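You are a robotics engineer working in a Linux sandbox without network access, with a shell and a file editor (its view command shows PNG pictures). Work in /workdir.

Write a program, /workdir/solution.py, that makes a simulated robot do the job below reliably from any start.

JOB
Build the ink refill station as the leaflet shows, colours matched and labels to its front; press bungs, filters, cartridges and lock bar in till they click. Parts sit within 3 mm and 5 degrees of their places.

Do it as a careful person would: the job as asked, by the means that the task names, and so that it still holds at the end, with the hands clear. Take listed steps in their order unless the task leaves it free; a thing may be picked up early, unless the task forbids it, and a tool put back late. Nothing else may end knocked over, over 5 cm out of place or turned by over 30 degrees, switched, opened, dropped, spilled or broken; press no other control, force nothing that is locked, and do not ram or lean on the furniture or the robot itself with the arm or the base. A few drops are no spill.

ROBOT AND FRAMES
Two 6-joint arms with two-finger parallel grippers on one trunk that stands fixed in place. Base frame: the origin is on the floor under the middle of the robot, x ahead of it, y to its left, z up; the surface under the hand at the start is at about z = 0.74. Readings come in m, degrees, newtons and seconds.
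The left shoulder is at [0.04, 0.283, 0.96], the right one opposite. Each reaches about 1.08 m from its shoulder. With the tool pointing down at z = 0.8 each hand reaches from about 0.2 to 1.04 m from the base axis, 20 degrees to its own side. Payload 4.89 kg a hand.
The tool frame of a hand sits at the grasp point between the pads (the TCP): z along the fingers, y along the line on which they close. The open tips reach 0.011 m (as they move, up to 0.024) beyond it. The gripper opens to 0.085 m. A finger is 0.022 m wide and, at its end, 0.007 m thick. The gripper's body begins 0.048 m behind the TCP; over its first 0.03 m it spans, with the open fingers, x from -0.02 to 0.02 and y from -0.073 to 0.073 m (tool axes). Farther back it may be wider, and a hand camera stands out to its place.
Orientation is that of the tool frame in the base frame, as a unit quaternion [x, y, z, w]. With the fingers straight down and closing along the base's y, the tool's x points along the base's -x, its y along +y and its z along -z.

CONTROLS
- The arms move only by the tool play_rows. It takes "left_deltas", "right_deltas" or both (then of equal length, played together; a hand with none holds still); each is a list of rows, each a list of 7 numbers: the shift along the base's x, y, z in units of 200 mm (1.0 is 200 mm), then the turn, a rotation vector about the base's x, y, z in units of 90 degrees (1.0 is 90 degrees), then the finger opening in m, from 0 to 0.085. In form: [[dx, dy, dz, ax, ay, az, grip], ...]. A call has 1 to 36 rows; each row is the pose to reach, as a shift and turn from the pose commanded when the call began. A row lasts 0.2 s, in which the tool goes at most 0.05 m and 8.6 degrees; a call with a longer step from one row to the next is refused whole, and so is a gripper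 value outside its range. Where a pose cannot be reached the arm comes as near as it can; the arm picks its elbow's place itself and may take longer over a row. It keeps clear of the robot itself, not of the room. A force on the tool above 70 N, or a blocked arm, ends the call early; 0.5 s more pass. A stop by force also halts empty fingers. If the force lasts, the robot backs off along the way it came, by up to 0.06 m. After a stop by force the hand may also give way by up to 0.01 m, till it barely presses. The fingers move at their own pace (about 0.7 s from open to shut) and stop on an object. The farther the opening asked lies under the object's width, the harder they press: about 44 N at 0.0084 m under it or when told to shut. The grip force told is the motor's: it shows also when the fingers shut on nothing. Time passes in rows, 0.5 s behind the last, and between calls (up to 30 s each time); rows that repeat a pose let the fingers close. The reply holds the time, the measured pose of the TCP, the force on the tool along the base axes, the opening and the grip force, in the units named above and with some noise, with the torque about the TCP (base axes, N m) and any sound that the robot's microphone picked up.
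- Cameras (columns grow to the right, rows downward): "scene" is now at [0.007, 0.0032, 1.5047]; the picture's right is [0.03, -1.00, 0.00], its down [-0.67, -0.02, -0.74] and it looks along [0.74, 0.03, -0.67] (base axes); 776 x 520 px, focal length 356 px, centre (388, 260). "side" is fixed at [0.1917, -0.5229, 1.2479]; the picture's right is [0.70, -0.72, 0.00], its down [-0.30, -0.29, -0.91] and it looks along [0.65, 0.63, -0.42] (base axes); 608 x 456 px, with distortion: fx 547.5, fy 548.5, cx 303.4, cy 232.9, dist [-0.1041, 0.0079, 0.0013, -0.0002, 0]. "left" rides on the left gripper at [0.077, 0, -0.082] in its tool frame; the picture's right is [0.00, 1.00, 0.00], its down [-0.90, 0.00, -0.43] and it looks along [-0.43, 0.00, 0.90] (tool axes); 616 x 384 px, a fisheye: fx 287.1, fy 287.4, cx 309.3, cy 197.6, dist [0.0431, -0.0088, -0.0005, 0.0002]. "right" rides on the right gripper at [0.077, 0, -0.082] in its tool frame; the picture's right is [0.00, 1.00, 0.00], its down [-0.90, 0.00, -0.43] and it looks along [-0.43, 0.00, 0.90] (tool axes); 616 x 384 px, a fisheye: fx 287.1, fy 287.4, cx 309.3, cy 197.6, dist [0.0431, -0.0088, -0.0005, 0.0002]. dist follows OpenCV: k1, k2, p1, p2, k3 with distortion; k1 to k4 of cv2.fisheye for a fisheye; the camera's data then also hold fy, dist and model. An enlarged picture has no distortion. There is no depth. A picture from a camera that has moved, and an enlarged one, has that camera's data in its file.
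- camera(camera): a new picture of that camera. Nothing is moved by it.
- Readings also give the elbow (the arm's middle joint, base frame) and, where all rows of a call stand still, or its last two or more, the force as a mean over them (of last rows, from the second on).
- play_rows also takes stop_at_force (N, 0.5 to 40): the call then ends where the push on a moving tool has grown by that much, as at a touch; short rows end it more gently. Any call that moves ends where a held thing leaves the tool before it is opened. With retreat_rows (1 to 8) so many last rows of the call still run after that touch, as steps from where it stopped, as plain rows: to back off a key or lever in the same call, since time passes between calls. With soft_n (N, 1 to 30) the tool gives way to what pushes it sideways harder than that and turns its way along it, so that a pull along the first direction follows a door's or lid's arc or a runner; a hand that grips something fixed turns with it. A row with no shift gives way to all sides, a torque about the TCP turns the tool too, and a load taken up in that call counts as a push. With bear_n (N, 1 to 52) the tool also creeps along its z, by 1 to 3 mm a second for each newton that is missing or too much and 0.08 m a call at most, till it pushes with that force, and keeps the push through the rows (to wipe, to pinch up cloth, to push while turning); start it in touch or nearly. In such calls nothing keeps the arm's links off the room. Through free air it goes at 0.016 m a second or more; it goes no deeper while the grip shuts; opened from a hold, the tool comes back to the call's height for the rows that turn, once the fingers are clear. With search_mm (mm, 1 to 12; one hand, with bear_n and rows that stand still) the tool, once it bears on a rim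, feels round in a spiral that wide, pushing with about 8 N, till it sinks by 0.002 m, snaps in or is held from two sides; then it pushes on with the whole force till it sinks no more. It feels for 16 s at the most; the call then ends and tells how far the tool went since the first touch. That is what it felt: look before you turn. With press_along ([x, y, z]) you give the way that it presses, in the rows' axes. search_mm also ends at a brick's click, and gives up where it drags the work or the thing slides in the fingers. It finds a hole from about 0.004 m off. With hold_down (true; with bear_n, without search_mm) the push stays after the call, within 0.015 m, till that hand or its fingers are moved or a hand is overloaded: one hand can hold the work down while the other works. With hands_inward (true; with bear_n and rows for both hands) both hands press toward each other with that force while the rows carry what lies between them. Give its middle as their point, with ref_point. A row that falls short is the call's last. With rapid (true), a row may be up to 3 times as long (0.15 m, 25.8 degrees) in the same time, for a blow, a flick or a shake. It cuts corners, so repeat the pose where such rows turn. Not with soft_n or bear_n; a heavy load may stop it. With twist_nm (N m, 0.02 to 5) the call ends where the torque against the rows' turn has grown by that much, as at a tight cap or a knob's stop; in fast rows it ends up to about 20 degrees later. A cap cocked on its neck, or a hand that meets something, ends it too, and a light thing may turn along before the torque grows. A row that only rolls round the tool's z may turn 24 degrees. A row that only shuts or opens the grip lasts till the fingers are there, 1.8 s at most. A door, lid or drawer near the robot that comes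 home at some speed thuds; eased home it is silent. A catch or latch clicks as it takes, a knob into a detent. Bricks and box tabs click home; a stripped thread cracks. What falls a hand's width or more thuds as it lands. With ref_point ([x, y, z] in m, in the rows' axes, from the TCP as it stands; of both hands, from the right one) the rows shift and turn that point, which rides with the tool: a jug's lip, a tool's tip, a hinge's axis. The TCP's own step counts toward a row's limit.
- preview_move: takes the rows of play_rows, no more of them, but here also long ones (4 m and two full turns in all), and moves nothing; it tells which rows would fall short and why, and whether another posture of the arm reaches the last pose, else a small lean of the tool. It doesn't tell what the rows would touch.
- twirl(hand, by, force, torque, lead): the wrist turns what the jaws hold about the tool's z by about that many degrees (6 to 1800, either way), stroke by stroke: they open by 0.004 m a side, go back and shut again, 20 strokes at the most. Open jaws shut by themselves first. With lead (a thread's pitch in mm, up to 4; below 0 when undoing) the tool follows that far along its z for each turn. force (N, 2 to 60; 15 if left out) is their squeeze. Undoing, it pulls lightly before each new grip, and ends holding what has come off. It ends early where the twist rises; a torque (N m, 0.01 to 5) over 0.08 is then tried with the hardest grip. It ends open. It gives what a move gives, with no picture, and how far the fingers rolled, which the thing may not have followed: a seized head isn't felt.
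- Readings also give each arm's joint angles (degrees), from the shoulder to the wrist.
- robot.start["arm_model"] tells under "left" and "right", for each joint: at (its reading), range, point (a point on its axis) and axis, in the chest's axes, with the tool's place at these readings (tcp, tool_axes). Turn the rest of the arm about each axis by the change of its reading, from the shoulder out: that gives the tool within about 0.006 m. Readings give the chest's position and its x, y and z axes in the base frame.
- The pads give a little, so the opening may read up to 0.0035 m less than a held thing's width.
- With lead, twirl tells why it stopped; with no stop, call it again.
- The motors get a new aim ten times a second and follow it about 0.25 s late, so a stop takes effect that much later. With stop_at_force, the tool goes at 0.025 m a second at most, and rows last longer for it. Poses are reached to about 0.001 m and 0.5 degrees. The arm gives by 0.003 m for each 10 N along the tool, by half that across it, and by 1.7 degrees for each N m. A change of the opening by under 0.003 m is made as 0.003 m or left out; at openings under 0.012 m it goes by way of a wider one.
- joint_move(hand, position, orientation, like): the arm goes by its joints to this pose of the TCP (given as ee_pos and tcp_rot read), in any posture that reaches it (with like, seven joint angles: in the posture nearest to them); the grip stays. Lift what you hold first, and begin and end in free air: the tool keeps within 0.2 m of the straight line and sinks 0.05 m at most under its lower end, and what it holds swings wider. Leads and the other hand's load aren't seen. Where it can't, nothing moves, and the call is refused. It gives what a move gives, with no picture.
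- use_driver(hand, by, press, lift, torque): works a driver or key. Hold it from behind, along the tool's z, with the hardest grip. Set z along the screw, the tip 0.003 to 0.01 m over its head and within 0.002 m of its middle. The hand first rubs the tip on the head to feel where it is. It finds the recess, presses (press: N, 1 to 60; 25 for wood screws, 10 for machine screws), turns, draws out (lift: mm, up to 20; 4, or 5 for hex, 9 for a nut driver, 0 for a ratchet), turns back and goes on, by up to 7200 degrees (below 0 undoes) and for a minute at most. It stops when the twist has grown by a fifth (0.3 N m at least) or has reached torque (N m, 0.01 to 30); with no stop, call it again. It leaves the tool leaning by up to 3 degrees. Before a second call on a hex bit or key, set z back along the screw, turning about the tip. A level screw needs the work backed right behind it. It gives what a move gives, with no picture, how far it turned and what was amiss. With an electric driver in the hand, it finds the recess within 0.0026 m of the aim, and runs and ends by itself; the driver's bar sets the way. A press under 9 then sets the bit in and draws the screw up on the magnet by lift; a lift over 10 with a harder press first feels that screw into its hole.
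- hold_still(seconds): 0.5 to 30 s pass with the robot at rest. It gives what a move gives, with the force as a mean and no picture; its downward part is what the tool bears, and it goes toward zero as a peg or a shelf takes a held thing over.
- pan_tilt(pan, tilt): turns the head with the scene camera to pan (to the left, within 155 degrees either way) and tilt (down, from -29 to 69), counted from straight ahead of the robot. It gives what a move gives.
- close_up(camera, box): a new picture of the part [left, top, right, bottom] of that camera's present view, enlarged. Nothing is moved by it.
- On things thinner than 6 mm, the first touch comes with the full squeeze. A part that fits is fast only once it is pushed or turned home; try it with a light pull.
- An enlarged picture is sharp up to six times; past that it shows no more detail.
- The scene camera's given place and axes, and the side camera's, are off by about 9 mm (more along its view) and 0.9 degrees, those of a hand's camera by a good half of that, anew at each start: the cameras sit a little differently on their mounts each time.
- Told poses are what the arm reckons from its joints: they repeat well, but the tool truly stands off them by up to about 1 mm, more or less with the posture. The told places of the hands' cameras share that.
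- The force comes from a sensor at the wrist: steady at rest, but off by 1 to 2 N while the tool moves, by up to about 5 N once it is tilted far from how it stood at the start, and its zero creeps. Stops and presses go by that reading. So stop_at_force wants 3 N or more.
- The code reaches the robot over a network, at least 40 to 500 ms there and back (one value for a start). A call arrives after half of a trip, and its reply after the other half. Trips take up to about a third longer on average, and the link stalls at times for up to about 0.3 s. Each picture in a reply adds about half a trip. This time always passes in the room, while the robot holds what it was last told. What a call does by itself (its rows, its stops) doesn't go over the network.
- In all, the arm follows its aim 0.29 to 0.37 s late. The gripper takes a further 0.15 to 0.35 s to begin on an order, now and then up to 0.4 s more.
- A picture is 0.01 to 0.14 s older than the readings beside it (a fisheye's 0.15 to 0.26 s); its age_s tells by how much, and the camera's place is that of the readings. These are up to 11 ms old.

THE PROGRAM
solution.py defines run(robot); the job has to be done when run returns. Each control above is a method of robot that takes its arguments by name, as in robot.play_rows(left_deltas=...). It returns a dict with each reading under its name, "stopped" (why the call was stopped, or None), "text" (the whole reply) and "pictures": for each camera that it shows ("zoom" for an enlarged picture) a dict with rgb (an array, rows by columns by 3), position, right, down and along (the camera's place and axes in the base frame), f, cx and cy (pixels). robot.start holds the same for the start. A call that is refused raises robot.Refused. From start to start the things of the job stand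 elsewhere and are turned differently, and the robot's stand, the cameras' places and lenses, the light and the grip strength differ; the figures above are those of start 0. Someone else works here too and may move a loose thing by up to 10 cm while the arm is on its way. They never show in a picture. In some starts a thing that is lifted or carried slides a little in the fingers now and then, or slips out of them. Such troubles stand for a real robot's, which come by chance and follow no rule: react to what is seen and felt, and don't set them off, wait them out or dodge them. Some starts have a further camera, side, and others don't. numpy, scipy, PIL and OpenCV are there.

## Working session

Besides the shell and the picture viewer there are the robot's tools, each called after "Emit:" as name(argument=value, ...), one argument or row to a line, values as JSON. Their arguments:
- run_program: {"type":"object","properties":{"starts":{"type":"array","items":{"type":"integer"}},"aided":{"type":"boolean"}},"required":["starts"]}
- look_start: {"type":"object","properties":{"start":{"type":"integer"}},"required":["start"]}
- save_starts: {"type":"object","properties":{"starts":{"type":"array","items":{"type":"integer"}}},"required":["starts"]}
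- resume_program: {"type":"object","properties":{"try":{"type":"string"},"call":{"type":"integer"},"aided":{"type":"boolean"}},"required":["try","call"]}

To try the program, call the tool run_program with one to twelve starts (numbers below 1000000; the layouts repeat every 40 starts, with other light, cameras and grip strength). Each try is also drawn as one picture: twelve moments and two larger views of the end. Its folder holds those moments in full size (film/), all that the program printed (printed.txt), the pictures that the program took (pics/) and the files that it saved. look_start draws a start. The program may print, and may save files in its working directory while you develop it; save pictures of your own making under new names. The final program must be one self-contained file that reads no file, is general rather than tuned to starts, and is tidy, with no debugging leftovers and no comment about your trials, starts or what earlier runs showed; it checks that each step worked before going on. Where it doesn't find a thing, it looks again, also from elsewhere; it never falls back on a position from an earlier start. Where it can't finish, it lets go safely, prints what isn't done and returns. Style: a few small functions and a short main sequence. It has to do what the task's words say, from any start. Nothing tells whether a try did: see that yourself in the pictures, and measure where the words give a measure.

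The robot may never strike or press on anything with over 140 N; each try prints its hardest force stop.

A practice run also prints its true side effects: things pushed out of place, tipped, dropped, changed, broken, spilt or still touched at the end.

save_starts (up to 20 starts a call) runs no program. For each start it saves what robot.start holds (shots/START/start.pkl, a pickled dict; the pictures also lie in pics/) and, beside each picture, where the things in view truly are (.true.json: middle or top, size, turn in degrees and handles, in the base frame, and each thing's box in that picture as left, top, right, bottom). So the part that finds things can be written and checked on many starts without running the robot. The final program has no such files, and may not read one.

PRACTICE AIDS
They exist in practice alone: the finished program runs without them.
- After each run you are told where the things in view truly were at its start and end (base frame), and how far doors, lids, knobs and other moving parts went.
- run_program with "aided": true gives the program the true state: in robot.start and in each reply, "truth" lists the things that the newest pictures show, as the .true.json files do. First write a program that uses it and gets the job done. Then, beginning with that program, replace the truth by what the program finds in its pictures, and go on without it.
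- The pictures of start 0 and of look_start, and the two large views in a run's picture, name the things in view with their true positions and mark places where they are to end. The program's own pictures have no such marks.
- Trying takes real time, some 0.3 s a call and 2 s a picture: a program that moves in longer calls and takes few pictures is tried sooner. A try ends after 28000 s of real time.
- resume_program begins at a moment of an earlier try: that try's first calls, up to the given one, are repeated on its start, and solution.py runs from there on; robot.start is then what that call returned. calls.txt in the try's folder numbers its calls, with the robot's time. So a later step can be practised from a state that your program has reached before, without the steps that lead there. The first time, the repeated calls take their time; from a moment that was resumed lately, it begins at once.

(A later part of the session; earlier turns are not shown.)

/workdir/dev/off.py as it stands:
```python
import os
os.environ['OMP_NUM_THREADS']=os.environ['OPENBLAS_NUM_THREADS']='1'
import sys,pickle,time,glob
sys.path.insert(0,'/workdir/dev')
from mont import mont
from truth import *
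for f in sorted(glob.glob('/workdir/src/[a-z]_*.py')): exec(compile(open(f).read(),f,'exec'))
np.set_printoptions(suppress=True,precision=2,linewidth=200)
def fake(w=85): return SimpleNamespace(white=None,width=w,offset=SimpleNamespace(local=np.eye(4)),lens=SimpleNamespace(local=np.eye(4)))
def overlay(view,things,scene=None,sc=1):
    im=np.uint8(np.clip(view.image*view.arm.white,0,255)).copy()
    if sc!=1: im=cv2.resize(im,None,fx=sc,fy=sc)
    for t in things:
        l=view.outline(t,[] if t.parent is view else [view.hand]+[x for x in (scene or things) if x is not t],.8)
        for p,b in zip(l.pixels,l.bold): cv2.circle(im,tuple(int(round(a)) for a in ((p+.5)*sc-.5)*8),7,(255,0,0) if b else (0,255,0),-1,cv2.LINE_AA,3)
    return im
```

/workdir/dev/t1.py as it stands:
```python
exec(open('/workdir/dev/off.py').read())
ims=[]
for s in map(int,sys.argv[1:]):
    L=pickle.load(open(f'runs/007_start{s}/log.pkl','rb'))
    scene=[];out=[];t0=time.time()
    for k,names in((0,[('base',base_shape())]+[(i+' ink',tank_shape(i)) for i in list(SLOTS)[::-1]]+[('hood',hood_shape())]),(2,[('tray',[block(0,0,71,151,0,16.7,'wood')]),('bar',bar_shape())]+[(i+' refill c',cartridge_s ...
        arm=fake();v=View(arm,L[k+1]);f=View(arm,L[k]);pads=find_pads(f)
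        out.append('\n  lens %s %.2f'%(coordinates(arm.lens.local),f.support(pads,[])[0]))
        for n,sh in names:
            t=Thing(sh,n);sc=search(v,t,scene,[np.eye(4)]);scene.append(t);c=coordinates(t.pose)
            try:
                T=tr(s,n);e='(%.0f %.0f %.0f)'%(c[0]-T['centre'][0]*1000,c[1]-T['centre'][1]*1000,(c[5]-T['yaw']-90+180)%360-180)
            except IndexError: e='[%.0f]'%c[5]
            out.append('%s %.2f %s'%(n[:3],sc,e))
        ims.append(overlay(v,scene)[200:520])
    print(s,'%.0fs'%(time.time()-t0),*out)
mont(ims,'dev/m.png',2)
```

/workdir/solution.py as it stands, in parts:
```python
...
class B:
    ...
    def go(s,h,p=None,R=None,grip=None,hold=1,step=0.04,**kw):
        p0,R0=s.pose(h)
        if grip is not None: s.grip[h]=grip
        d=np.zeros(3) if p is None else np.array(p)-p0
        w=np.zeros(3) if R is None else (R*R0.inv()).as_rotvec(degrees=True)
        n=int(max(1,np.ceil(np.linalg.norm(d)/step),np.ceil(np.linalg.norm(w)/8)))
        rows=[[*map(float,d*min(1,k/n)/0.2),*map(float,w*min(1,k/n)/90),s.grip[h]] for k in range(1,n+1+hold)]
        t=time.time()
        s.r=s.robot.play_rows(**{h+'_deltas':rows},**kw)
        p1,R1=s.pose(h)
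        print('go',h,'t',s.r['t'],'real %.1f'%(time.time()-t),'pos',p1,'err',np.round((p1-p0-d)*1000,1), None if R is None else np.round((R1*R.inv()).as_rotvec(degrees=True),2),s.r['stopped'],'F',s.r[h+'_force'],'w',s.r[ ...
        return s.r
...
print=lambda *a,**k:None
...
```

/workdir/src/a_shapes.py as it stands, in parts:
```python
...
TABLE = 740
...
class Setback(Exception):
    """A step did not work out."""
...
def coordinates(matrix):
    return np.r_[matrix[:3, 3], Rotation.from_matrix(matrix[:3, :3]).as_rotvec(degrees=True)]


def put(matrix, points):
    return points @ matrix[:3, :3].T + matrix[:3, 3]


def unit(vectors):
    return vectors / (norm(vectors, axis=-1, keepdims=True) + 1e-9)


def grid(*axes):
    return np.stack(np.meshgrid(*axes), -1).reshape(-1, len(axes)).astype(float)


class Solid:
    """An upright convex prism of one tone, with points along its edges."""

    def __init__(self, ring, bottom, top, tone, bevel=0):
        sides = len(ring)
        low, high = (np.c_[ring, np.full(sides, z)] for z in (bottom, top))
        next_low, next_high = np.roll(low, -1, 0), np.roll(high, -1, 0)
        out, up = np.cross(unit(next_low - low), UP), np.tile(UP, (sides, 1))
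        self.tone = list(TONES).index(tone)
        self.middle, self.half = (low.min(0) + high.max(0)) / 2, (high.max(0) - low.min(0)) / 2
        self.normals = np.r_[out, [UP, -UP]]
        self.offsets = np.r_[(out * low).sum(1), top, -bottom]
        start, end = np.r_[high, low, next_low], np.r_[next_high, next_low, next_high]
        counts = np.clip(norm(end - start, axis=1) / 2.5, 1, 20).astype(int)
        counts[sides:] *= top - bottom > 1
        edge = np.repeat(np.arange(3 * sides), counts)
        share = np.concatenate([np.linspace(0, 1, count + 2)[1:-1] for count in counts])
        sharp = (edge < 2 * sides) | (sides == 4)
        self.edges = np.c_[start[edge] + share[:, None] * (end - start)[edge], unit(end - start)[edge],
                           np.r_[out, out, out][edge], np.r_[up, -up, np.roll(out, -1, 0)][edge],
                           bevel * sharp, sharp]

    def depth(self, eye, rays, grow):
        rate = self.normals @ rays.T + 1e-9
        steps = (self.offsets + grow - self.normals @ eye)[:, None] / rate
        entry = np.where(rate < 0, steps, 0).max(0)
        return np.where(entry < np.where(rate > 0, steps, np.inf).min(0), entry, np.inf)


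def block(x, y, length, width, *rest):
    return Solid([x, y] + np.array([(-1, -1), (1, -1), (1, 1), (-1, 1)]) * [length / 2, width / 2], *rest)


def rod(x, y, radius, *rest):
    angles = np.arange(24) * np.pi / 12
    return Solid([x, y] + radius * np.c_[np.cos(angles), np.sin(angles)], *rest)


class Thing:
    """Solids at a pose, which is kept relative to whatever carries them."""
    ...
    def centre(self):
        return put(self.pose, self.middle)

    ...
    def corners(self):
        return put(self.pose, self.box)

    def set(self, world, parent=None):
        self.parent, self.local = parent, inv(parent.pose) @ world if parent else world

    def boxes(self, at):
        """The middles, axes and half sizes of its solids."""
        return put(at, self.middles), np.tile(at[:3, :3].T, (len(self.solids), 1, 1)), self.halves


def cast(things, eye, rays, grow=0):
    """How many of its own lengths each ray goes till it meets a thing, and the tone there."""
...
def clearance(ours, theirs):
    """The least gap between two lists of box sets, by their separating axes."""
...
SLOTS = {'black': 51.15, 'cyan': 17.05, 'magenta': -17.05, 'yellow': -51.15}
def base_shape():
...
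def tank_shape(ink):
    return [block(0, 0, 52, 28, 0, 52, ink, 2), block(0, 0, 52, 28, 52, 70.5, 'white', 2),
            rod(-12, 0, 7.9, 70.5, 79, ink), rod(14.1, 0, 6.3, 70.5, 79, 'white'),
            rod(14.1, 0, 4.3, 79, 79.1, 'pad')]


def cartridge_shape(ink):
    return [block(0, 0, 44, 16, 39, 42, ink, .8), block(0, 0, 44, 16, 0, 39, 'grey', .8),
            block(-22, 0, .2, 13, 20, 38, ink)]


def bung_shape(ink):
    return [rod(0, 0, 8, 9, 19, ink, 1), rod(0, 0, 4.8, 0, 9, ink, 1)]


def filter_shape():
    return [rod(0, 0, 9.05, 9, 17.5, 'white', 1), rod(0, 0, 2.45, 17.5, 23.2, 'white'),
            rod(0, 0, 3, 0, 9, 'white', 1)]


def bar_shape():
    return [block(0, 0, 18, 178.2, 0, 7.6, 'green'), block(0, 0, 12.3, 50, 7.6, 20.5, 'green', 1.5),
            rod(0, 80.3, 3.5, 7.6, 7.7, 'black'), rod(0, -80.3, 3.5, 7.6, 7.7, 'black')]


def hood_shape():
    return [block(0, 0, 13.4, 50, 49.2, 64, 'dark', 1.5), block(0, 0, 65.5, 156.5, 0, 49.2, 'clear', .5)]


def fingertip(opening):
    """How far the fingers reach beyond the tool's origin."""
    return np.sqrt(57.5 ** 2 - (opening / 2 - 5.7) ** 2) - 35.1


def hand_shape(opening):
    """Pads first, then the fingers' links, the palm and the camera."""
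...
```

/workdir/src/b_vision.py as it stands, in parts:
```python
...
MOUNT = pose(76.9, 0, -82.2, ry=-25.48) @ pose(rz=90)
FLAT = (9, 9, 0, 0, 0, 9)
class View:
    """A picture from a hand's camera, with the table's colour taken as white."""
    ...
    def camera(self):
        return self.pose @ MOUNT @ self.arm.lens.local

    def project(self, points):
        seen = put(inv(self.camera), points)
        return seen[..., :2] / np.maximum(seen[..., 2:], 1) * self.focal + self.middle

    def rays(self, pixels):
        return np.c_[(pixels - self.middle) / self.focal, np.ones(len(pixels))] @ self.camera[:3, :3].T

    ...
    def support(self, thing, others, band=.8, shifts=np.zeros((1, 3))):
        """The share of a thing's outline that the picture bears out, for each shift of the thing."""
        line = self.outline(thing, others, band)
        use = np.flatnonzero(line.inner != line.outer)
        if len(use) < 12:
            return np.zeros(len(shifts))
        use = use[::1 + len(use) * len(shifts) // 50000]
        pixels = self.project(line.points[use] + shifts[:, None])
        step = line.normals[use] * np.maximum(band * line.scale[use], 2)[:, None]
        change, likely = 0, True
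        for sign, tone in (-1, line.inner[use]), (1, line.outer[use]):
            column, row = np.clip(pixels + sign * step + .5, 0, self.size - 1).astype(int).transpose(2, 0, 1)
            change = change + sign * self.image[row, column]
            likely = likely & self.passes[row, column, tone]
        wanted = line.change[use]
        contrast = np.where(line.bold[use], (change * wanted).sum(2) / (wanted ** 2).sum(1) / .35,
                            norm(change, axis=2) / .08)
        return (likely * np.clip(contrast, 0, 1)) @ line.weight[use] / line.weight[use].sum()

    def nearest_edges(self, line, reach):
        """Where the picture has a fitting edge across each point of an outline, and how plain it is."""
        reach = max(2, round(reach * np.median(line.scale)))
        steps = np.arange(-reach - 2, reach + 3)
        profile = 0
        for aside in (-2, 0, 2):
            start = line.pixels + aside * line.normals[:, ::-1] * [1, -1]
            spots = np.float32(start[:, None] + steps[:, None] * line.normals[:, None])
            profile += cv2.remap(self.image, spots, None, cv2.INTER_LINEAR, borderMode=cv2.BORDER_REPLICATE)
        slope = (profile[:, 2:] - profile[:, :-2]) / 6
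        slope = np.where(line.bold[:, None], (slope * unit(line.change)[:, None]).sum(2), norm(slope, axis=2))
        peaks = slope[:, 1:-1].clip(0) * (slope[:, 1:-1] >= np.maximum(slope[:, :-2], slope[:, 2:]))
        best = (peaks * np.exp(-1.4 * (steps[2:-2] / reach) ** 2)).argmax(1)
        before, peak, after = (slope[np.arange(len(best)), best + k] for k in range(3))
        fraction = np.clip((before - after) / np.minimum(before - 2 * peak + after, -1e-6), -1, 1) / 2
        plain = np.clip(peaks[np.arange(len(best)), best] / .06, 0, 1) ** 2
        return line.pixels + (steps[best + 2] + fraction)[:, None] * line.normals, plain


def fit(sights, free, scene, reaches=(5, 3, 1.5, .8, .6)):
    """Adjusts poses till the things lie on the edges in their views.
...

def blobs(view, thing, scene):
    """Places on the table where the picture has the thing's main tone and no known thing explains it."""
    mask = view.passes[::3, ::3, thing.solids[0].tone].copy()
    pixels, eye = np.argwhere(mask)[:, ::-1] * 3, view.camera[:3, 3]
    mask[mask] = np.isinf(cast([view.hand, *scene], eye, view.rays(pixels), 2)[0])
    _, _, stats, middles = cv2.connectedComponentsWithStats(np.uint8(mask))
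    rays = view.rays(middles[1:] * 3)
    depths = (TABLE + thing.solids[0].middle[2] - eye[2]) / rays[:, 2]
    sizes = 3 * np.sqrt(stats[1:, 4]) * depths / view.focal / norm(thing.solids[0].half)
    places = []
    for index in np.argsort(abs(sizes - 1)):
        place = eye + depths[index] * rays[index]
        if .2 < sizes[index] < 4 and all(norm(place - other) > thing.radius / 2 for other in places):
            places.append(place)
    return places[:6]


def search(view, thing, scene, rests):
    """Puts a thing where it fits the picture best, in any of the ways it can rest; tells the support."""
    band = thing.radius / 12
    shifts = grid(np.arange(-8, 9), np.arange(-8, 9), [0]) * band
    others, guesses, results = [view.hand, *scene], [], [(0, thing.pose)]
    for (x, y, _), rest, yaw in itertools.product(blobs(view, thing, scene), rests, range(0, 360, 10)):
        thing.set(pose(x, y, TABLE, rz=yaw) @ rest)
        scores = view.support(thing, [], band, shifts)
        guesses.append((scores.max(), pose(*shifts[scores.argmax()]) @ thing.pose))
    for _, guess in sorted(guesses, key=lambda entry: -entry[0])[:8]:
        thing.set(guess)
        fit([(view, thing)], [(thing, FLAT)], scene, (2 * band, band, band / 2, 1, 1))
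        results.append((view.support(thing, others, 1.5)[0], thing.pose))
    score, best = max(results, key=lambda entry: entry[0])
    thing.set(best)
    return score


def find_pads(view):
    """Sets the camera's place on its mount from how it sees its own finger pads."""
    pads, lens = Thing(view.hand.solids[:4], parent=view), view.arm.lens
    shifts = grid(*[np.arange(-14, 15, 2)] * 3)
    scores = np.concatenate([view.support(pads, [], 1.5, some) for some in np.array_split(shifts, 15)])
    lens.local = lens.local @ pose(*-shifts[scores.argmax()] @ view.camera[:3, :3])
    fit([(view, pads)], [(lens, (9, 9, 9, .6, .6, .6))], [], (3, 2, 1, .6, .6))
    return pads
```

View /workdir/dev/m.png

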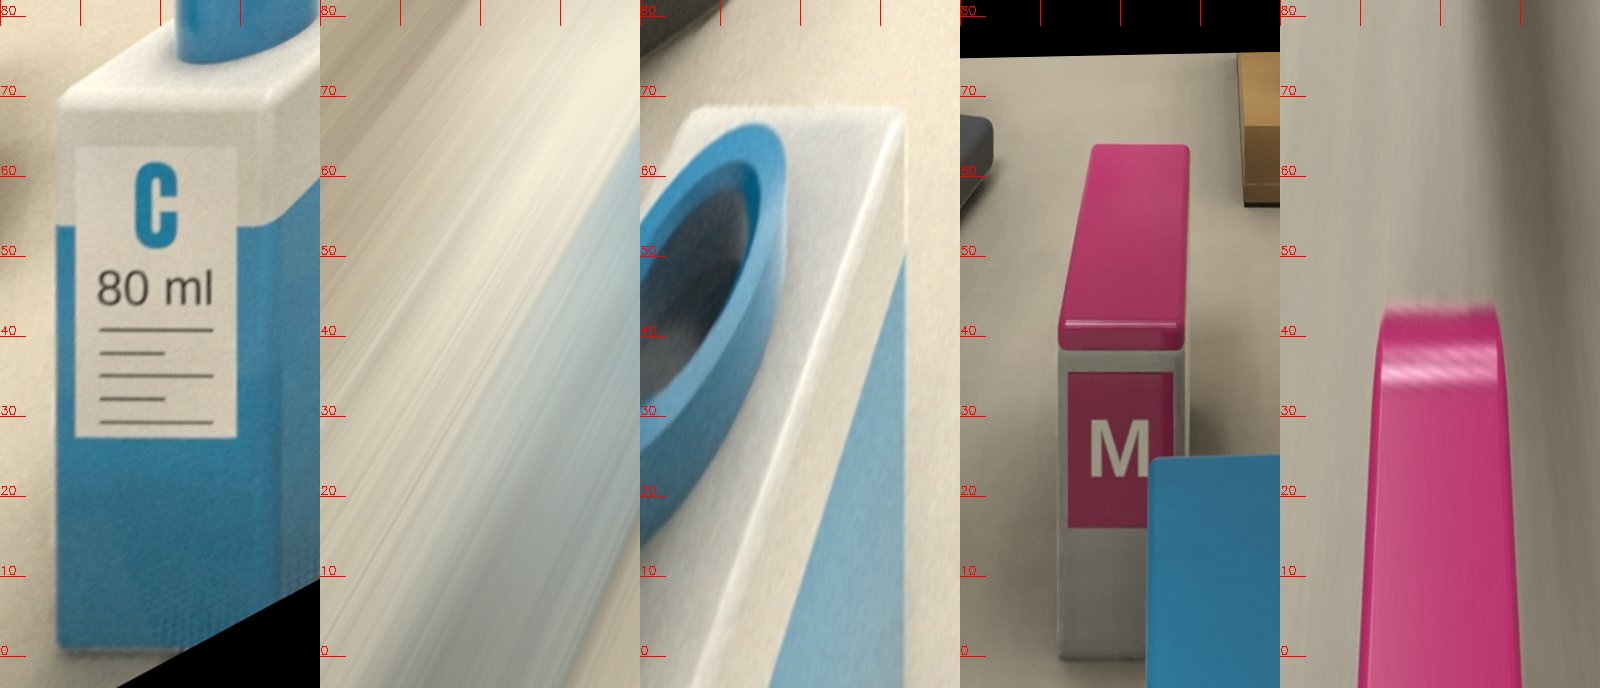

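```bash
cd /workdir; python3 - <<'E'
import re
p='src/a_shapes.py';s=open(p).read()
s=s.replace("""    return [block(0, 0, 52, 28, 0, 52, ink, 2), block(0, 0, 52, 28, 52, 70.5, 'white', 2),
            rod(-12, 0, 7.9, 70.5, 79, ink), rod(14.1, 0, 6.3, 70.5, 79, 'white'),
            rod(14.1, 0, 4.3, 79, 79.1, 'pad')]""","""    return [block(0, 0, 52, 28, 0, 52.5, ink, 3), block(0, 0, 52, 28, 52.5, 70.5, 'white', 3),
            block(-26, 0, .4, 20, 26, 52.5, 'white'), rod(-12, 0, 7.9, 70.5, 79, ink),
            rod(14.1, 0, 6.3, 70.5, 79, 'white'), rod(14.1, 0, 4.3, 79, 79.1, 'pad')]""")
s=s.replace("block(-22, 0, .2, 13, 20, 38, ink)","block(-22, 0, .4, 13, 16, 35.5, ink)").replace("39, 42, ink","38.3, 42, ink").replace("0, 39, 'grey'","0, 38.3, 'grey'")
s=s.replace("def __init__(self, ring, bottom, top, tone, bevel=0):","def __init__(self, ring, bottom, top, tone, bevels=0):").replace("bevel * sharp, sharp]","np.broadcast_to(bevels, 3)[edge // sides] * sharp, sharp]")
s=s.replace('with points along its edges."""','with its top, bottom and upright edges rounded by bevels."""')
s=s.replace("52.5, ink, 3)","52.5, ink, (0, 1, 3))").replace("'white', 3)","'white', (2, 0, 3))")
s+='''

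class Part(Thing):
    """A thing with a seat on a holder, which it enters from above by a certain depth."""

    def __init__(self, name, solids, holder, seat, entry, grips, clicks=True, symmetry=1):
        super().__init__(solids, name)
        self.holder, self.seat, self.entry, self.clicks = holder, pose(*seat), entry, clicks
        self.turns = np.array([pose(rz=360 * k / symmetry) for k in range(symmetry)])
        self.grips = grips

    @property
    def goal(self):
        return self.holder.pose @ self.seat

    def rests(self):
        """The ways it can rest on the table, upright first."""
        tips = [pose(), pose(rx=90), pose(rx=180)]
        tips += [pose(rx=-90), pose(ry=90), pose(ry=-90)] if len(self.turns) < 3 else []
        return [pose(*-put(tip, self.middle)[:2], -put(tip, self.box)[:, 2].min()) @ tip for tip in tips]

    def grasps(self):
        """Tool poses in its own frame, each with the width held and how poor a hold that is."""
        for heading, width, level, face, depths in self.grips:
            for flip, lean, depth, aside in itertools.product((0, 180), range(-180, 180, 5), depths, (0, 4, -4)):
                frame = pose(z=level, rz=heading + flip) @ pose(ry=180 + lean)
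                inside = (np.divide(face, 2) / (abs(pose(ry=lean)[::2, 2]) + 1e-6)).min()
                grasp = frame @ pose(aside, 0, -fingertip(width) - max(inside - depth, -2))
                yield grasp, width, 30 * (1 - depth / depths[0]) + abs(aside)


def kit():
    """The base, the tray and the parts in the leaflet's order."""
    base, tray = Thing(base_shape(), 'base'), Thing([block(0, 0, 71, 151, 0, 16.7, 'wood')], 'tray')
    # A grip: heading of the faces held, their distance, level and size, and how far the pads may overlap them.
    tank_grips = [(90, 52, 35, (28, 70), (20, 13)), (0, 28, 35, (52, 70), (20, 13))]
    cartridge_grips = [(90, 44, 21, (16, 42), (14, 9)), (0, 16, 21, (44, 42), (14, 9, 4.5))]
    tanks, bungs, filters, cartridges = [], [], [], []
    for ink, y in SLOTS.items():
        tanks.append(Part(f'{ink} tank', tank_shape(ink), base, (40.2, y, 14), 24, tank_grips, clicks=False))
        bungs.append(Part(f'{ink} bung', bung_shape(ink), tanks[-1], (-12, 0, 70), 9,
                          [(0, 16, 14, (1, 10), (7, 5.5))], symmetry=24))
        filters.append(Part(f'filter of the {ink} tank', filter_shape(), tanks[-1], (14.1, 0, 70), 9,
                            [(0, 18, 13.2, (1, 8.5), (6.3, 5))], symmetry=24))
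        cartridges.append(Part(f'{ink} cartridge', cartridge_shape(ink), base, (-44.1, y, 14), 14, cartridge_grips))
    bar = Part('lock bar', bar_shape(), base, (-44.1, 0, 56.4), 9.5, [(0, 50, 14, (12, 13), (9, 7))], symmetry=2)
    hood = Part('hood', hood_shape(), base, (40.2, 0, 68), 10, [(0, 50, 56.5, (13, 15), (10, 7))], False, 2)
    return SimpleNamespace(base=base, tray=tray, tanks=tanks, bungs=bungs, filters=filters, cartridges=cartridges,
                           bar=bar, hood=hood, parts=tanks + bungs + filters + cartridges + [bar, hood])
'''
open(p,'w').write(s)
p='src/b_vision.py';s=open(p).read()
s=s.replace('''for each shift of the thing."""''','''for each shift of the thing, and its extent."""''')
s=s.replace("return np.zeros(len(shifts))\n","return np.zeros(len(shifts)), 0\n        extent = line.weight[use].sum()\n")
s=s.replace("/ line.weight[use].sum()\n","/ line.weight[use].sum(), extent\n")
a=s.index("def search(");b=s.index("def find_pads")
s=s[:a]+'''def search(view, thing, scene, rests):
    """Puts a thing where it fits the picture best, in any of the ways it can rest; tells the support."""
    band = thing.radius / 12
    shifts = grid(np.arange(-8, 9), np.arange(-8, 9), [0]) * band
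    guesses, results = [], [(0, 0, thing.pose)]
    for (x, y, _), rest, yaw in itertools.product(blobs(view, thing, scene), rests, range(0, 360, 10)):
        thing.set(pose(x, y, TABLE, rz=yaw) @ rest)
        shares, extent = view.support(thing, [], band, shifts)
        guesses.append(((shares.max() - .2) * extent, pose(*shifts[shares.argmax()]) @ thing.pose))
    for _, guess in sorted(guesses, key=lambda entry: -entry[0])[:8]:
        thing.set(guess)
        fit([(view, thing)], [(thing, FLAT)], scene, (2 * band, band, band / 2, 1, 1))
        (share,), extent = view.support(thing, [view.hand, *scene], 1.5)
        results.append(((share - .4) * extent, share, thing.pose))
    _, share, best = max(results, key=lambda entry: entry[0])
    thing.set(best)
    return share


'''+s[b:]
s=s.replace("view.support(pads, [], 1.5, some) for","view.support(pads, [], 1.5, some)[0] for")
s=s.replace("if .2 < sizes[index] < 4 and all(","if .2 < sizes[index] < 4 and place[0] < 1090 and all(")
open(p,'w').write(s)
E
cat > src/c_arm.py <<'E'


# ---------------------------------------------------------------- moving

DOWN = pose(ry=180)
CAMERA_BODY = block(77, 0, 40, 40, -102, -62, 'black')
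TABLE_TOP = Thing([block(800, 0, 2000, 2000, TABLE - 30, TABLE, 'table')])


def raised(at, height):
    return pose(z=height) @ at


class Arm:
    """One arm with its hand and camera."""

    def __init__(self, robot, side):
        self.robot, self.side, self.sign = robot, side, 1 if side == 'left' else -1
        self.shoulder = np.array([60, 420 * self.sign, 960])
        self.parking = pose(480, 430 * self.sign, 1000) @ DOWN
        self.lens, self.offset = SimpleNamespace(local=np.eye(4)), SimpleNamespace(local=np.eye(4))
        self.white, self.held, self.held_width, self.grip = None, None, 0, 85
        self.read(robot.start)

    @property
    def pose(self):
        return self.offset.local @ self.told

    def read(self, reply):
        turn = Rotation.from_quat(reply[f'{self.side}_tcp_rot']).as_rotvec(degrees=True)
        self.told = pose(*np.multiply(reply[f'{self.side}_ee_pos'], 1000), *turn)
        self.width = 1000 * reply[f'{self.side}_width']
        if self.held and self.width < self.held_width - 7:
            self.held.known = False
            self.let_go()
            raise Setback('it slipped out of the fingers')

    def let_go(self, onto=None):
        self.held.set(self.held.pose, onto)
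        self.held = None

    def play(self, path, **options):
        """Plays one row for each pose of a path."""
        rows = []
        for at in path:
            shift, turn = (at - self.pose)[:3, 3], coordinates(at @ inv(self.pose))[3:]
            rows.append(np.r_[shift / 200, turn / 90, self.grip / 1000].tolist())
        reply = self.robot.play_rows(**{f'{self.side}_deltas': rows}, **options)
        self.read(reply)
        return reply

    def move(self, *stops, step=35, **options):
        """Goes straight from stop to stop; tells whether it got through."""
        path = [self.pose]
        for stop in stops:
            start, end = coordinates(path[-1] @ DOWN), coordinates(stop @ DOWN)
            rows = int(max(norm((end - start)[:3]) / step, norm((end - start)[3:]) / 7.5)) + 1
            path += [pose(*place) @ DOWN for place in np.linspace(start, end, rows + 1)[1:]] + [stop]
        for piece in np.array_split(path[1:], len(path) // 24 + 1):
            if self.play(piece, **options)['stopped'] or norm((piece[-1] - self.pose)[:3, 3]) > 12:
                return False
        return True

    def set_grip(self, opening):
        self.grip = opening
        self.play([self.pose] * 2)

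    def wrist(self, at):
        """The middles of the three wrist joints, for one tool pose or many."""
        last = at[..., :3, 3] - 242 * at[..., :3, 2]
        x, y = last[..., 0] - self.shoulder[0], last[..., 1] - self.shoulder[1]
        heading = np.arctan2(y, x) + self.sign * np.arcsin(134 / np.maximum(np.hypot(x, y), 134))
        axis = np.stack([-np.sin(heading), np.cos(heading), 0 * heading], -1)
        middle = last - 100 * unit(np.cross(at[..., :3, 2], axis))
        return np.array([last, middle, middle + 134 * self.sign * axis])

    def spare_reach(self, at):
        return 808 - norm(self.wrist(at)[2] - self.shoulder, axis=-1)

    def strain(self, at):
        """How awkward it is to come down to each tool pose; infinite where the arm cannot."""
        lean = np.degrees(np.arccos(np.clip(-at[..., 2, 2], -1, 1)))
        yaw = abs(np.degrees(np.arctan2(at[..., 0, 1] + at[..., 1, 0], at[..., 1, 1] - at[..., 0, 0])))
        spare = self.spare_reach(raised(at, 45))
        strain = lean ** 2 / 60 + yaw ** 2 / 1000 + np.maximum(0, 60 - spare) / 10
        return np.where((lean < 56) & (yaw < 136) & (spare > 0), strain, np.inf)

    def within_reach(self, at):
        while self.spare_reach(at) < 0:
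            at = pose(*4 * unit(self.shoulder[:2] - at[:2, 3])) @ at
        return at

    def has_room(self, at, width, play, things):
        """Whether hand and wrist keep clear there, with the fingers open by some play around a width."""
        hand = Thing(hand_shape(width + play) + [CAMERA_BODY])
        ours = [hand.boxes(at @ pose(z=fingertip(width) - fingertip(width + play) + 1)),
                (self.wrist(at), np.tile(np.eye(3), (3, 1, 1)), np.full((3, 3), 65))]
        return clearance(ours, [thing.boxes(thing.pose) for thing in [TABLE_TOP, *things]]) > .5

    def vantage(self, point, distance, yaw=0):
        """A tool pose from which the camera sees a point."""
        for lean in range(0, 41, 5):
            at = pose(*point, ry=-lean) @ pose(rz=yaw) @ DOWN @ pose(*-put(MOUNT, distance * np.array([0, -.1, 1])))
            if self.spare_reach(at) > 0:
                break
        return self.within_reach(at)

    def picture(self, box):
        view = View(self, self.robot.close_up(camera=self.side, box=box)['pictures']['zoom'])
        self.told = view.told
        return view

    def look(self, points, margin=15):
        """An enlarged picture that holds the points."""
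        lens = self.robot.start['pictures'][self.side]
        around = (points[:, None] + grid(*[(-margin, margin)] * 2, [0])).reshape(-1, 3)
        seen = unit(put(inv(self.pose @ MOUNT @ self.lens.local), around))
        pixels = unit(seen[:, :2]) * np.arccos(seen[:, 2:]) * lens['f'] + [lens['cx'], lens['cy']]
        size = np.array(lens['rgb'].shape[1::-1])
        middle = np.clip((pixels.min(0) + pixels.max(0)) / 2, 55, size - 55)
        half = np.minimum(np.clip(np.ptp(pixels, axis=0).max() / 2, 55, 220), np.minimum(middle, size - middle))
        return self.picture([int(value) for value in (*(middle - half), *(middle + half))])
E
cat > src/d_job.py <<'E'


# ---------------------------------------------------------------- the job

SURE = .5
WORKPLACE = pose(725, 55, TABLE)


class Bench:
    """The two arms and all that is known of the things on the table."""

    def __init__(self, robot):
        self.arms, self.kit = (Arm(robot, 'left'), Arm(robot, 'right')), kit()
        self.reserved = []

    def scene(self, *without):
        things = [self.kit.base, self.kit.tray, *self.kit.parts]
        return [thing for thing in things if thing.known and thing not in without]

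    def travel(self, arm, target):
        """Goes up, across and down to a tool pose, once the other arm is out of the way."""
        for other in self.arms:
            if other is not arm and target is not arm.parking and norm(other.pose - other.parking) > 20:
                self.travel(other, other.parking)
        way = np.linspace(arm.pose[:2, 3], target[:2, 3], 20)
        tops = [thing.corners[:, 2].max() for thing in self.scene(arm.held)
                if norm(way - thing.centre[:2], axis=1).min() < thing.radius + 130]
        body = grid((-11, 11), (-55, 55), [24])
        if arm.held:
            body = np.r_[body, put(arm.held.local, arm.held.box)]
        level = max(tops, default=TABLE) + 18 - min((body @ at[2, :3]).min() for at in (arm.pose, target))
        stops = [arm.within_reach(raised(at, max(0, level - at[2, 3]))) for at in (arm.pose, target)]
        if norm(way[0] - way[-1]) < 6 and norm((arm.pose - target)[:3, :3]) < .2:
            stops = []
        if not arm.move(*stops, arm.within_reach(target)):
            raise Setback(f'the {arm.side} arm was stopped on its way')

    # finding things

    def refit(self, view, thing, spreads=FLAT):
        """Corrects a thing's pose by a picture; tells whether it is still about there."""
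        before = thing.local
        fit([(view, thing)], [(thing, spreads)], self.scene())
        there = view.support(thing, [view.hand, *self.scene(thing)])[0][0] > SURE
        thing.local = thing.local if there else before
        return there

    def spot(self, view, thing, rests=(np.eye(4),)):
        before = thing.pose
        thing.known = search(view, thing, [x for x in self.scene(thing) if x.parent is not thing], rests) > SURE
        if not thing.known:
            thing.set(before)
        return thing.known

    def survey(self, arm, things):
        """Looks over the arm's side of the table, from more places while something is missing."""
        middle = np.array([870, 60 + 200 * arm.sign, TABLE])
        for shift, yaw in ((0, 0, 0), 0), ((0, 70, 0), -35), ((0, -70, 0), 35), ((-170, 0, 0), 0):
            self.travel(arm, arm.vantage(middle + shift, 400, yaw))
            view = arm.picture([110, 10, 510, 310])
            if not any(shift):
                pad_view = arm.picture([160, 200, 460, 384])
                arm.pads = pad_view, find_pads(pad_view)
            if all([thing.known or self.spot(view, thing) for thing in things]):
                return
        raise Setback('not found: ' + ', '.join(thing.name for thing in things if not thing.known))

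    def seek(self, arm, thing):
        """Finds a thing again that is no longer where it was."""
        rests = thing.rests() if not thing.known else [np.eye(4)]
        middle = np.r_[thing.centre[:2], TABLE]
        arm.grip = arm.grip if arm.held else 85
        for distance, yaw in (280, 0), (300, 70), (300, -70), (420, 0):
            self.travel(arm, arm.vantage(middle, distance, yaw))
            if self.spot(arm.look(middle[None], distance / 2), thing, rests):
                return
        raise Setback(f'the {thing.name} is not to be found')

    def fill_tray(self, arm):
        """Finds out which plug stands in which hole of the tray."""
        tray = self.kit.tray
        self.travel(arm, arm.vantage(tray.centre, 200))
        view = arm.look(tray.corners)
        self.refit(view, tray)
        holes = [pose(x, y, 9) for x, y in grid((-18, 18), (54, 18, -18, -54))]
        for plug in self.kit.bungs + self.kit.filters:
            shares = []
            for hole in holes:
                plug.set(tray.pose @ hole)
                shares.append(view.support(plug, self.scene())[0][0])
            plug.set(tray.pose @ holes.pop(np.argmax(shares)), tray)
            plug.known = max(shares) > SURE

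    def calibrate(self, arm):
        """Refines the camera's place and the table's height by looking at the base from three sides."""
        base, sights = self.kit.base, [arm.pads]
        for yaw in -80, 0, 80:
            self.travel(arm, arm.vantage(base.centre, 220, yaw))
            sights.append((arm.look(base.corners, 5), base))
        free = [(arm.lens, (5, 5, 5, 1, 1, 1)), (arm.offset, (0, 0, 2, 0, 0, 0)), (base, FLAT)]
        fit(sights, free, self.scene(), (8, 5, 3, 1.5, 1, .8, .8))

    # moving things

    def plan(self, part, goals):
        """The easiest arm, grasp and goal with room for the hand at both ends, or None."""
        grasps, widths, flaws = map(np.array, zip(*part.grasps()))
        ends = part.pose @ part.turns, np.concatenate([goal @ part.turns for goal in goals])
        things, options = self.scene(part), []
        for arm in self.arms:
            strains = [arm.strain(poses @ grasps[:, None]) for poses in ends]
            costs = flaws + strains[0].min(1) + strains[1].min(1)
            options += [(costs[k], arm, k, strains) for k in np.flatnonzero(costs < np.inf)]
        for _, arm, k, strains in sorted(options, key=lambda option: option[0]):
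            chosen = []
            for poses, strain, play, obstacles in zip(ends, strains, (8, 4), (things + [part], things)):
                chosen += itertools.islice((poses[n] for n in np.argsort(strain[k])[:6] if strain[k, n] < np.inf
                                            and arm.has_room(poses[n] @ grasps[k], widths[k], play, obstacles)), 1)
            if len(chosen) == 2:
                part.set(chosen[0], part.parent)
                return SimpleNamespace(arm=arm, grasp=grasps[k], width=widths[k], goal=chosen[1])

    def free_places(self, part, rest):
        """Poses of a part at the nearest spot of the table that has room all round."""
        room = Thing([block(0, 0, 2 * part.radius + 50, 2 * part.radius + 50, 0, 50, 'table')])
        taken = self.reserved + [thing.boxes(thing.pose) for thing in self.scene(part)]
        spots = sorted(grid(range(600, 790, 20), range(-280, 450, 20)), key=lambda xy: norm(xy - part.centre[:2]))
        x, y = next(xy for xy in spots if clearance([room.boxes(pose(*xy, TABLE))], taken) > 0)
        return [pose(x, y, TABLE, rz=yaw) @ rest for yaw in range(0, 360, 30)]

    def pick(self, part, goals):
        """Grips a part so that it can be brought to one of the goals, which it tells."""
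        for _ in range(4):
            plan = self.plan(part, goals)
            if not plan:
                return None
            arm, expected = plan.arm, part.pose @ plan.grasp
            arm.grip = plan.width + 8
            self.travel(arm, raised(expected, max(30, part.corners[:, 2].max() + 36 - expected[2, 3])))
            if not self.refit(arm.look(part.corners, 20), part):
                self.seek(arm, part.parent or part)
            elif norm(coordinates(inv(expected) @ part.pose @ plan.grasp)) < 6:
                break
        else:
            raise Setback('it does not stay in its place')
        at = part.pose @ plan.grasp
        if not arm.move(raised(at, arm.pose[2, 3] - at[2, 3] - 5), at, step=5, stop_at_force=10):
            raise Setback('the fingers met something')
        arm.set_grip(0)
        if not -5 < arm.width - plan.width < 3:
            arm.set_grip(plan.width + 8)
            raise Setback('the fingers did not get hold of it')
        x, _, z = (inv(arm.pose) @ at)[:3, 3]
        part.set(arm.pose @ pose(x, 0, z) @ inv(plan.grasp), arm)
        arm.held, arm.held_width = part, arm.width
        arm.move(raised(arm.pose, 20), step=7)
        return arm, plan.goal

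    def release(self, arm, onto=None):
        arm.let_go(onto)
        arm.set_grip(arm.width + 6)
        arm.move(raised(arm.pose, 40), step=12)

    def set_aside(self, part, rest):
        held = self.pick(part, self.free_places(part, rest)[:1])
        if not held:
            raise Setback('there is no way to grip it')
        arm, goal = held
        at = goal @ inv(part.local)
        self.travel(arm, raised(at, 12))
        arm.move(raised(at, -1.5), step=2, stop_at_force=5)
        self.release(arm)
        part.set(goal)

    def draw_up_base(self):
        """Slides the base to where both hands reach all its seats, after clearing its way."""
        base, arm = self.kit.base, self.arms[0]
        room = Thing([block(0, 0, 200, 230, 0, 50, 'table')])
        way = [pose(*place) for place in np.linspace(coordinates(base.pose), coordinates(WORKPLACE), 6)]
        self.reserved = [room.boxes(at) for at in way[1:]]
        for part in self.kit.tanks + self.kit.cartridges:
            if clearance([part.boxes(part.pose)], self.reserved) < 0:
                self.set_aside(part, part.rests()[0])
        divider = pose(36, 0, 22, ry=-15) @ DOWN @ pose(z=-fingertip(5))
        arm.grip = 22
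        self.travel(arm, raised(base.pose @ divider, 70))
        self.refit(arm.look(base.corners), base)
        arm.move(raised(base.pose @ divider, 25))
        arm.move(base.pose @ divider, step=5, stop_at_force=10)
        arm.set_grip(0)
        arm.move(WORKPLACE @ divider, step=12)
        base.set(WORKPLACE)
        arm.set_grip(20)
        arm.move(raised(arm.pose, 70), step=15)
        arm.grip = 85

    def insert(self, arm, part, turn):
        """Brings a held part over its seat, lines it up by sight and pushes it home."""
        self.travel(arm, raised(part.goal @ turn @ inv(part.local), part.entry + 14))
        view = arm.look(np.r_[part.corners, part.holder.corners], 5)
        self.refit(view, part.holder)
        arm.move(raised(part.goal @ turn @ inv(part.local), part.entry + 3))
        view = arm.look(part.corners, 10)
        before = part.local
        self.refit(view, part, (3, .3, 3, .5, 6, .5))
        part.local = before
        self.push(arm, part, part.goal @ turn @ inv(part.local))
        self.release(arm, part.holder)
        part.local = part.seat
        view = arm.look(np.r_[part.corners, part.holder.corners], 5)
        self.refit(view, part.holder)
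        self.refit(view, part)

    def push(self, arm, part, at):
        arm.move(raised(at, -8 if part.clicks else -2), step=2, stop_at_force=30 if part.clicks else 10)
        arm.move(raised(arm.pose, 7 if part.clicks else 1))

    def install(self, part):
        held = self.pick(part, [part.goal])
        if not held:
            self.set_aside(part, part.rests()[0])
            held = self.pick(part, [part.goal])
        arm, goal = held
        self.insert(arm, part, inv(part.goal) @ goal)


def run(robot):
    bench = Bench(robot)
    (left, right), things = bench.arms, bench.kit
    bench.survey(right, [things.base, things.tray, things.bar, *things.cartridges[::-1]])
    bench.fill_tray(right)
    bench.survey(left, [*things.tanks[::-1], things.hood])
    bench.draw_up_base()
    bench.calibrate(right)
    bench.calibrate(left)
    for part in things.parts:
        bench.install(part)
E
cat > dev/hooks.py <<'E'

# ======== development hooks
import time as _t, pickle as _pk, traceback as _tb, os as _os
np.set_printoptions(suppress=True,precision=2,linewidth=200)
cv2.setNumThreads(1)
_S=SimpleNamespace(f=None,n=0,bench=None,t0=_t.time())
def note(*a): print(*a,file=_S.f,flush=True)
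def _c(T): return '['+' '.join('%.1f'%v for v in coordinates(T))+']'
class _Rob:
    def __init__(s,r): s._r=r;s.start=r.start;s.Refused=r.Refused
    def __getattr__(s,k):
        def call(**kw):
            r=getattr(s._r,k)(**kw);_S.n+=1
            if k=='play_rows':
                h='left' if 'left_deltas' in kw else 'right'
                ex={x:r[x] for x in r if not x.startswith(('left_','right_','chest','head')) and x not in('t','text','pictures','truth','arm_model') and r[x] is not None}
                note('   #%d t%.0f %s n%d'%(_S.n,r['t'],h[0],len(kw[h+'_deltas'])),np.round(np.array(r[h+'_ee_pos'])*1000,1),'F',r[h+'_force'],'w%.1f'%(r[h+'_width']*1000),{x:kw[x] for x in kw if 'deltas' not in x} or '',ex or '')
            if k=='close_up': _S.pic=r['pictures']['zoom']
            _S.last=r
            return r
        return call
def _wrap(cls,name,pre=None,post=None):
    old=getattr(cls,name) if cls else globals()[name]
    def new(*a,**k):
        x=pre(*a,**k) if pre else None
        r=old(*a,**k)
        if post: post(r,x,*a,**k)
        return r
    if cls: setattr(cls,name,new)
    else: globals()[name]=new
def _pic(v,x,arm,box):
    v.n=_S.n;p=dict(_S.pic);p.pop('rgb');b=_S.bench
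    th={t.name:(t.local,getattr(t.parent,'name',None) or getattr(t.parent,'side',None),t.known) for t in [b.kit.base,b.kit.tray,*b.kit.parts]}
    with open('views.pkl','ab') as f: _pk.dump(dict(n=v.n,p=p,side=arm.side,white=arm.white,width=arm.width,lens=arm.lens.local,offset=arm.offset.local,things=th),f)
_wrap(Arm,'picture',post=_pic)
_wrap(Bench,'__init__',pre=lambda s,r:setattr(_S,'bench',s))
def _fitpost(r,x,sights,free,*a): _S.fitted=[o.local for o,_ in free]
_wrap(None,'fit',post=_fitpost)
def _refit(r,x,b,v,t,*a,**k):
    keep=t.local;t.local=_S.fitted[0];sh,ex=v.support(t,[v.hand,*b.scene(t)]);d=inv(x)@t.local;t.local=keep
    note('  refit #%d'%v.n,t.name,r,'%.2f/%d'%(sh[0],ex),'d',_c(d),'now',_c(t.local))
_wrap(Bench,'refit',pre=lambda b,v,t,*a,**k:t.local,post=_refit)
_wrap(None,'search',post=lambda r,x,v,t,*a:note('  search #%d'%v.n,t.name,'%.2f'%r,_c(t.pose)))
_wrap(None,'find_pads',post=lambda r,x,v:note('  pads',_c(v.arm.lens.local),v.support(r,[])))
_wrap(Bench,'calibrate',post=lambda r,x,b,a:note('  calib',a.side,coordinates(a.lens.local),'dz %.2f'%a.offset.local[2,3],_c(b.kit.base.pose)))
_wrap(Bench,'plan',post=lambda r,x,b,p,g:note('  plan',p.name,r and (r.arm.side,float(r.width),_c(p.pose@r.grasp@DOWN),_c(r.goal@r.grasp@DOWN))))
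for _n in('install','set_aside','seek'): _wrap(Bench,_n,pre=lambda b,*a,_n=_n:note(_n.upper(),[x.name for x in a if hasattr(x,'name')],'real %d cpu %d'%(_t.time()-_S.t0,_t.process_time())))
def _sb(s,*a): Exception.__init__(s,*a);note('SETBACK',*a)
Setback.__init__=_sb
_run=run
def run(robot):
    _S.f=open('log.txt','w')
    try: _run(_Rob(robot))
    except Exception: note(_tb.format_exc());print(_tb.format_exc()[-300:])
    note('END real %d cpu %d'%(_t.time()-_S.t0,_t.process_time()))
E
cat > dev/exp1.py <<'E'
def _push(self,arm,part,at):
    if 'black' in part.name or part.name in('lock bar','hood'):
        for k in range(30):
            h=arm.pose[2,3]-at[2,3]
            r=arm.play([raised(arm.pose,-1.5 if h<8 else -3)]*2)
            note('    h %.2f'%(arm.pose[2,3]-at[2,3]))
            if 'click' in r['text']: note(r['text'])
            if abs(r[arm.side+'_force'][2])>(32 if part.clicks else 12): break
    else:
        arm.move(raised(at, -9 if part.clicks else -2), step=2, stop_at_force=30 if part.clicks else 10)
    note('   pushed',_c(inv(at)@arm.pose),'h %.2f'%(arm.pose[2,3]-at[2,3]))
    arm.move(raised(arm.pose, abs(_S.last[arm.side+'_force'][2])*.27))
Bench.push=_push
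E
cat > dev/build.sh <<'E'
#!/bin/bash
cd /workdir; (echo "import os;os.environ['OMP_NUM_THREADS']=os.environ['OPENBLAS_NUM_THREADS']='1'"; cat src/[a-z]_*.py dev/hooks.py "$@") > solution.py; python3 -c "import solution"
E
chmod +x dev/build.sh; dev/build.sh dev/exp1.py; sed -i 's/f.support(pads,\[\])\[0\]/f.support(pads,[])[0][0]/' dev/t1.py; python3 dev/t1.py 1 4 22
```

```text
1 22s 
  lens [-0.6  -1.04  3.95 -0.05 -0.01 -0.3 ] 0.68 bas 0.83 (3 -1 -0) yel 0.61 (4 1 -0) mag 0.74 (2 2 1) cya 0.85 (2 -1 -2) bla 0.84 (2 -0 -0) hoo 0.00 (-962 -271 26) 
  lens [ 0.12  3.13 -4.6   0.01  0.12 -0.06] 0.66 tra 0.76 [-6] bar 0.60 [13] yel 0.86 [-31] mag 0.81 (6 0 -180) cya 0.87 (2 2 0) bla 0.99 (4 1 -180)
4 27s 
  lens [-0.2  -1.44  4.33  0.27 -0.18  0.02] 0.48 bas 0.73 (-2 3 0) yel 0.57 (-0 1 -1) mag 0.61 (-2 -1 0) cya 0.60 (-3 -4 -12) bla 0.52 (-0 1 -1) hoo 1.00 (-2 0 0) 
  lens [-0.87 -0.25  7.91  0.06 -0.09  0.09] 0.66 tra 0.72 [178] bar 0.61 [1] yel 0.80 [-35] mag 0.81 (1 2 180) cya 0.94 (0 2 0) bla 0.87 (1 1 -0)
22 25s 
  lens [-1.87  3.28 -2.81 -0.07  0.18 -0.  ] 0.66 bas 0.82 (0 -1 -0) yel 0.78 (1 -0 -1) mag 0.84 (0 1 1) cya 0.89 (1 -1 0) bla 0.61 (0 -0 0) hoo 0.99 (1 -0 179) 
  lens [-0.2   7.03  2.24 -0.1   0.22 -0.02] 0.67 tra 0.79 [177] bar 0.62 [9] yel 0.82 [-41] mag 0.76 (3 -0 -2) cya 0.88 (1 1 0) bla 0.90 (1 -0 -1)
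```

```bash
cd /workdir; python3 - <<'E'
p='src/b_vision.py';s=open(p).read()
s=s.replace('''    def nearest_edges(''','''    def likeness(self, thing, others):
        """How well the colours of a thing's faces correlate with the picture."""
        corners, eye = np.clip(self.project(thing.corners), 0, self.size - 1), self.camera[:3, 3]
        pixels = grid(*np.linspace(corners.min(0), corners.max(0), 50).round().T)
        depths, tones = cast([thing], eye, self.rays(pixels))
        shown = depths < cast(others, eye, self.rays(pixels), 1)[0]
        column, row = pixels[shown].astype(int).T
        seen, modelled = ((x - x.sum(0) / max(1, len(x))).ravel() for x in (self.image[row, column], COLOURS[tones[shown]]))
        return unit(seen) @ unit(modelled)

    def nearest_edges(''')
s=s.replace('''def blobs(''','''def read_label(view, thing, scene):
    """Turns a thing's model end for end if its label shows that it stands the other way round."""
    others, first = [view.hand, *scene], thing.local
    likeness = view.likeness(thing, others)
    thing.local = first @ pose(rz=180)
    if view.likeness(thing, others) < likeness + .01:
        thing.local = first


def blobs(''')
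s=s.replace('''    thing.set(best)
''','''    thing.set(best)
    read_label(view, thing, scene)
''')
open(p,'w').write(s)
E
python3 dev/t1.py 1 4 8 & python3 dev/t1.py 9 14 18; wait; dev/build.sh dev/exp1.py
```

```text
1 24s 
  lens [-0.6  -1.04  3.95 -0.05 -0.01 -0.3 ] 0.68 bas 0.83 (3 -1 -0) yel 0.61 (4 1 -0) mag 0.74 (2 2 1) cya 0.85 (2 -1 -2) bla 0.84 (2 -0 -0) hoo 0.00 (-962 -271 26) 
  lens [ 0.12  3.13 -4.6   0.01  0.12 -0.06] 0.66 tra 0.76 [-6] bar 0.60 [13] yel 0.86 [149] mag 0.81 (6 0 -180) cya 0.87 (2 2 -180) bla 0.99 (4 1 -180)
4 27s 
  lens [-0.2  -1.44  4.33  0.27 -0.18  0.02] 0.48 bas 0.73 (-2 3 0) yel 0.57 (-0 1 -1) mag 0.61 (-2 -1 0) cya 0.60 (-3 -4 -12) bla 0.52 (-0 1 -1) hoo 1.00 (-2 0 0) 
  lens [-0.87 -0.25  7.91  0.06 -0.09  0.09] 0.66 tra 0.72 [178] bar 0.61 [1] yel 0.80 [-35] mag 0.81 (1 2 180) cya 0.94 (0 2 -180) bla 0.87 (1 1 -0)
8 28s 
  lens [-0.58  7.32  0.06 -0.36 -0.44 -0.19] 0.67 bas 0.75 (-4 2 -0) yel 0.59 (-4 2 1) mag 0.81 (-3 0 1) cya 0.89 (-4 0 -1) bla 0.74 (-3 1 -0) hoo 0.50 (-179 -120 -121) 
  lens [ 1.93  4.72  0.12  0.23 -0.3  -0.22] 0.70 tra 0.67 [5] bar 0.52 [0] yel 0.63 [-10] mag 0.69 (4 -0 180) cya 0.85 (3 1 -179) bla 0.99 (4 1 -180)
9 28s 
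  lens [-1.58 -1.93  3.71  0.32  0.07 -0.33] 0.65 bas 0.76 (2 -1 0) yel 0.87 (2 -0 -1) mag 0.83 (2 2 2) cya 0.52 (-23 -3 -179) bla 0.90 (2 0 -0) hoo 0.66 (-179 -428 -9) 
  lens [ 5.46 -4.75 -1.22 -0.03  0.11  0.15] 0.68 tra 0.84 [3] bar 0.61 [1] yel 0.00 [0] mag 0.91 (-1 -1 -0) cya 0.73 (89 283 42) bla 0.72 (324 128 170)
14 26s 
  lens [-0.16  1.44  9.69  0.   -0.2  -0.17] 0.49 bas 0.81 (-1 3 0) yel 0.71 (-1 -1 -2) mag 0.74 (-1 -1 0) cya 0.75 (-1 1 -1) bla 0.81 (1 1 -0) hoo 0.45 (-239 -74 126) 
  lens [ 2.01 -1.34 -0.97  0.21  0.02  0.69] 0.66 tra 0.80 [-3] bar 0.60 [172] yel 0.90 [-173] mag 0.72 (1 -0 -180) cya 0.87 (1 1 -179) bla 0.87 (2 -1 180)
18 27s 
  lens [ 0.63  2.72  4.76  0.28 -0.17 -0.07] 0.66 bas 0.73 (3 1 -0) yel 0.62 (3 1 0) mag 0.64 (1 3 2) cya 0.60 (3 1 2) bla 0.60 (2 0 -0) hoo 0.44 (259 -439 -138) 
  lens [-0.58 -0.26 -3.85  0.11 -0.26 -0.39] 0.64 tra 0.75 [-171] bar 0.62 [-2] yel 0.88 [145] mag 0.86 (3 2 -180) cya 0.84 (2 2 180) bla 0.98 (3 1 180)
```

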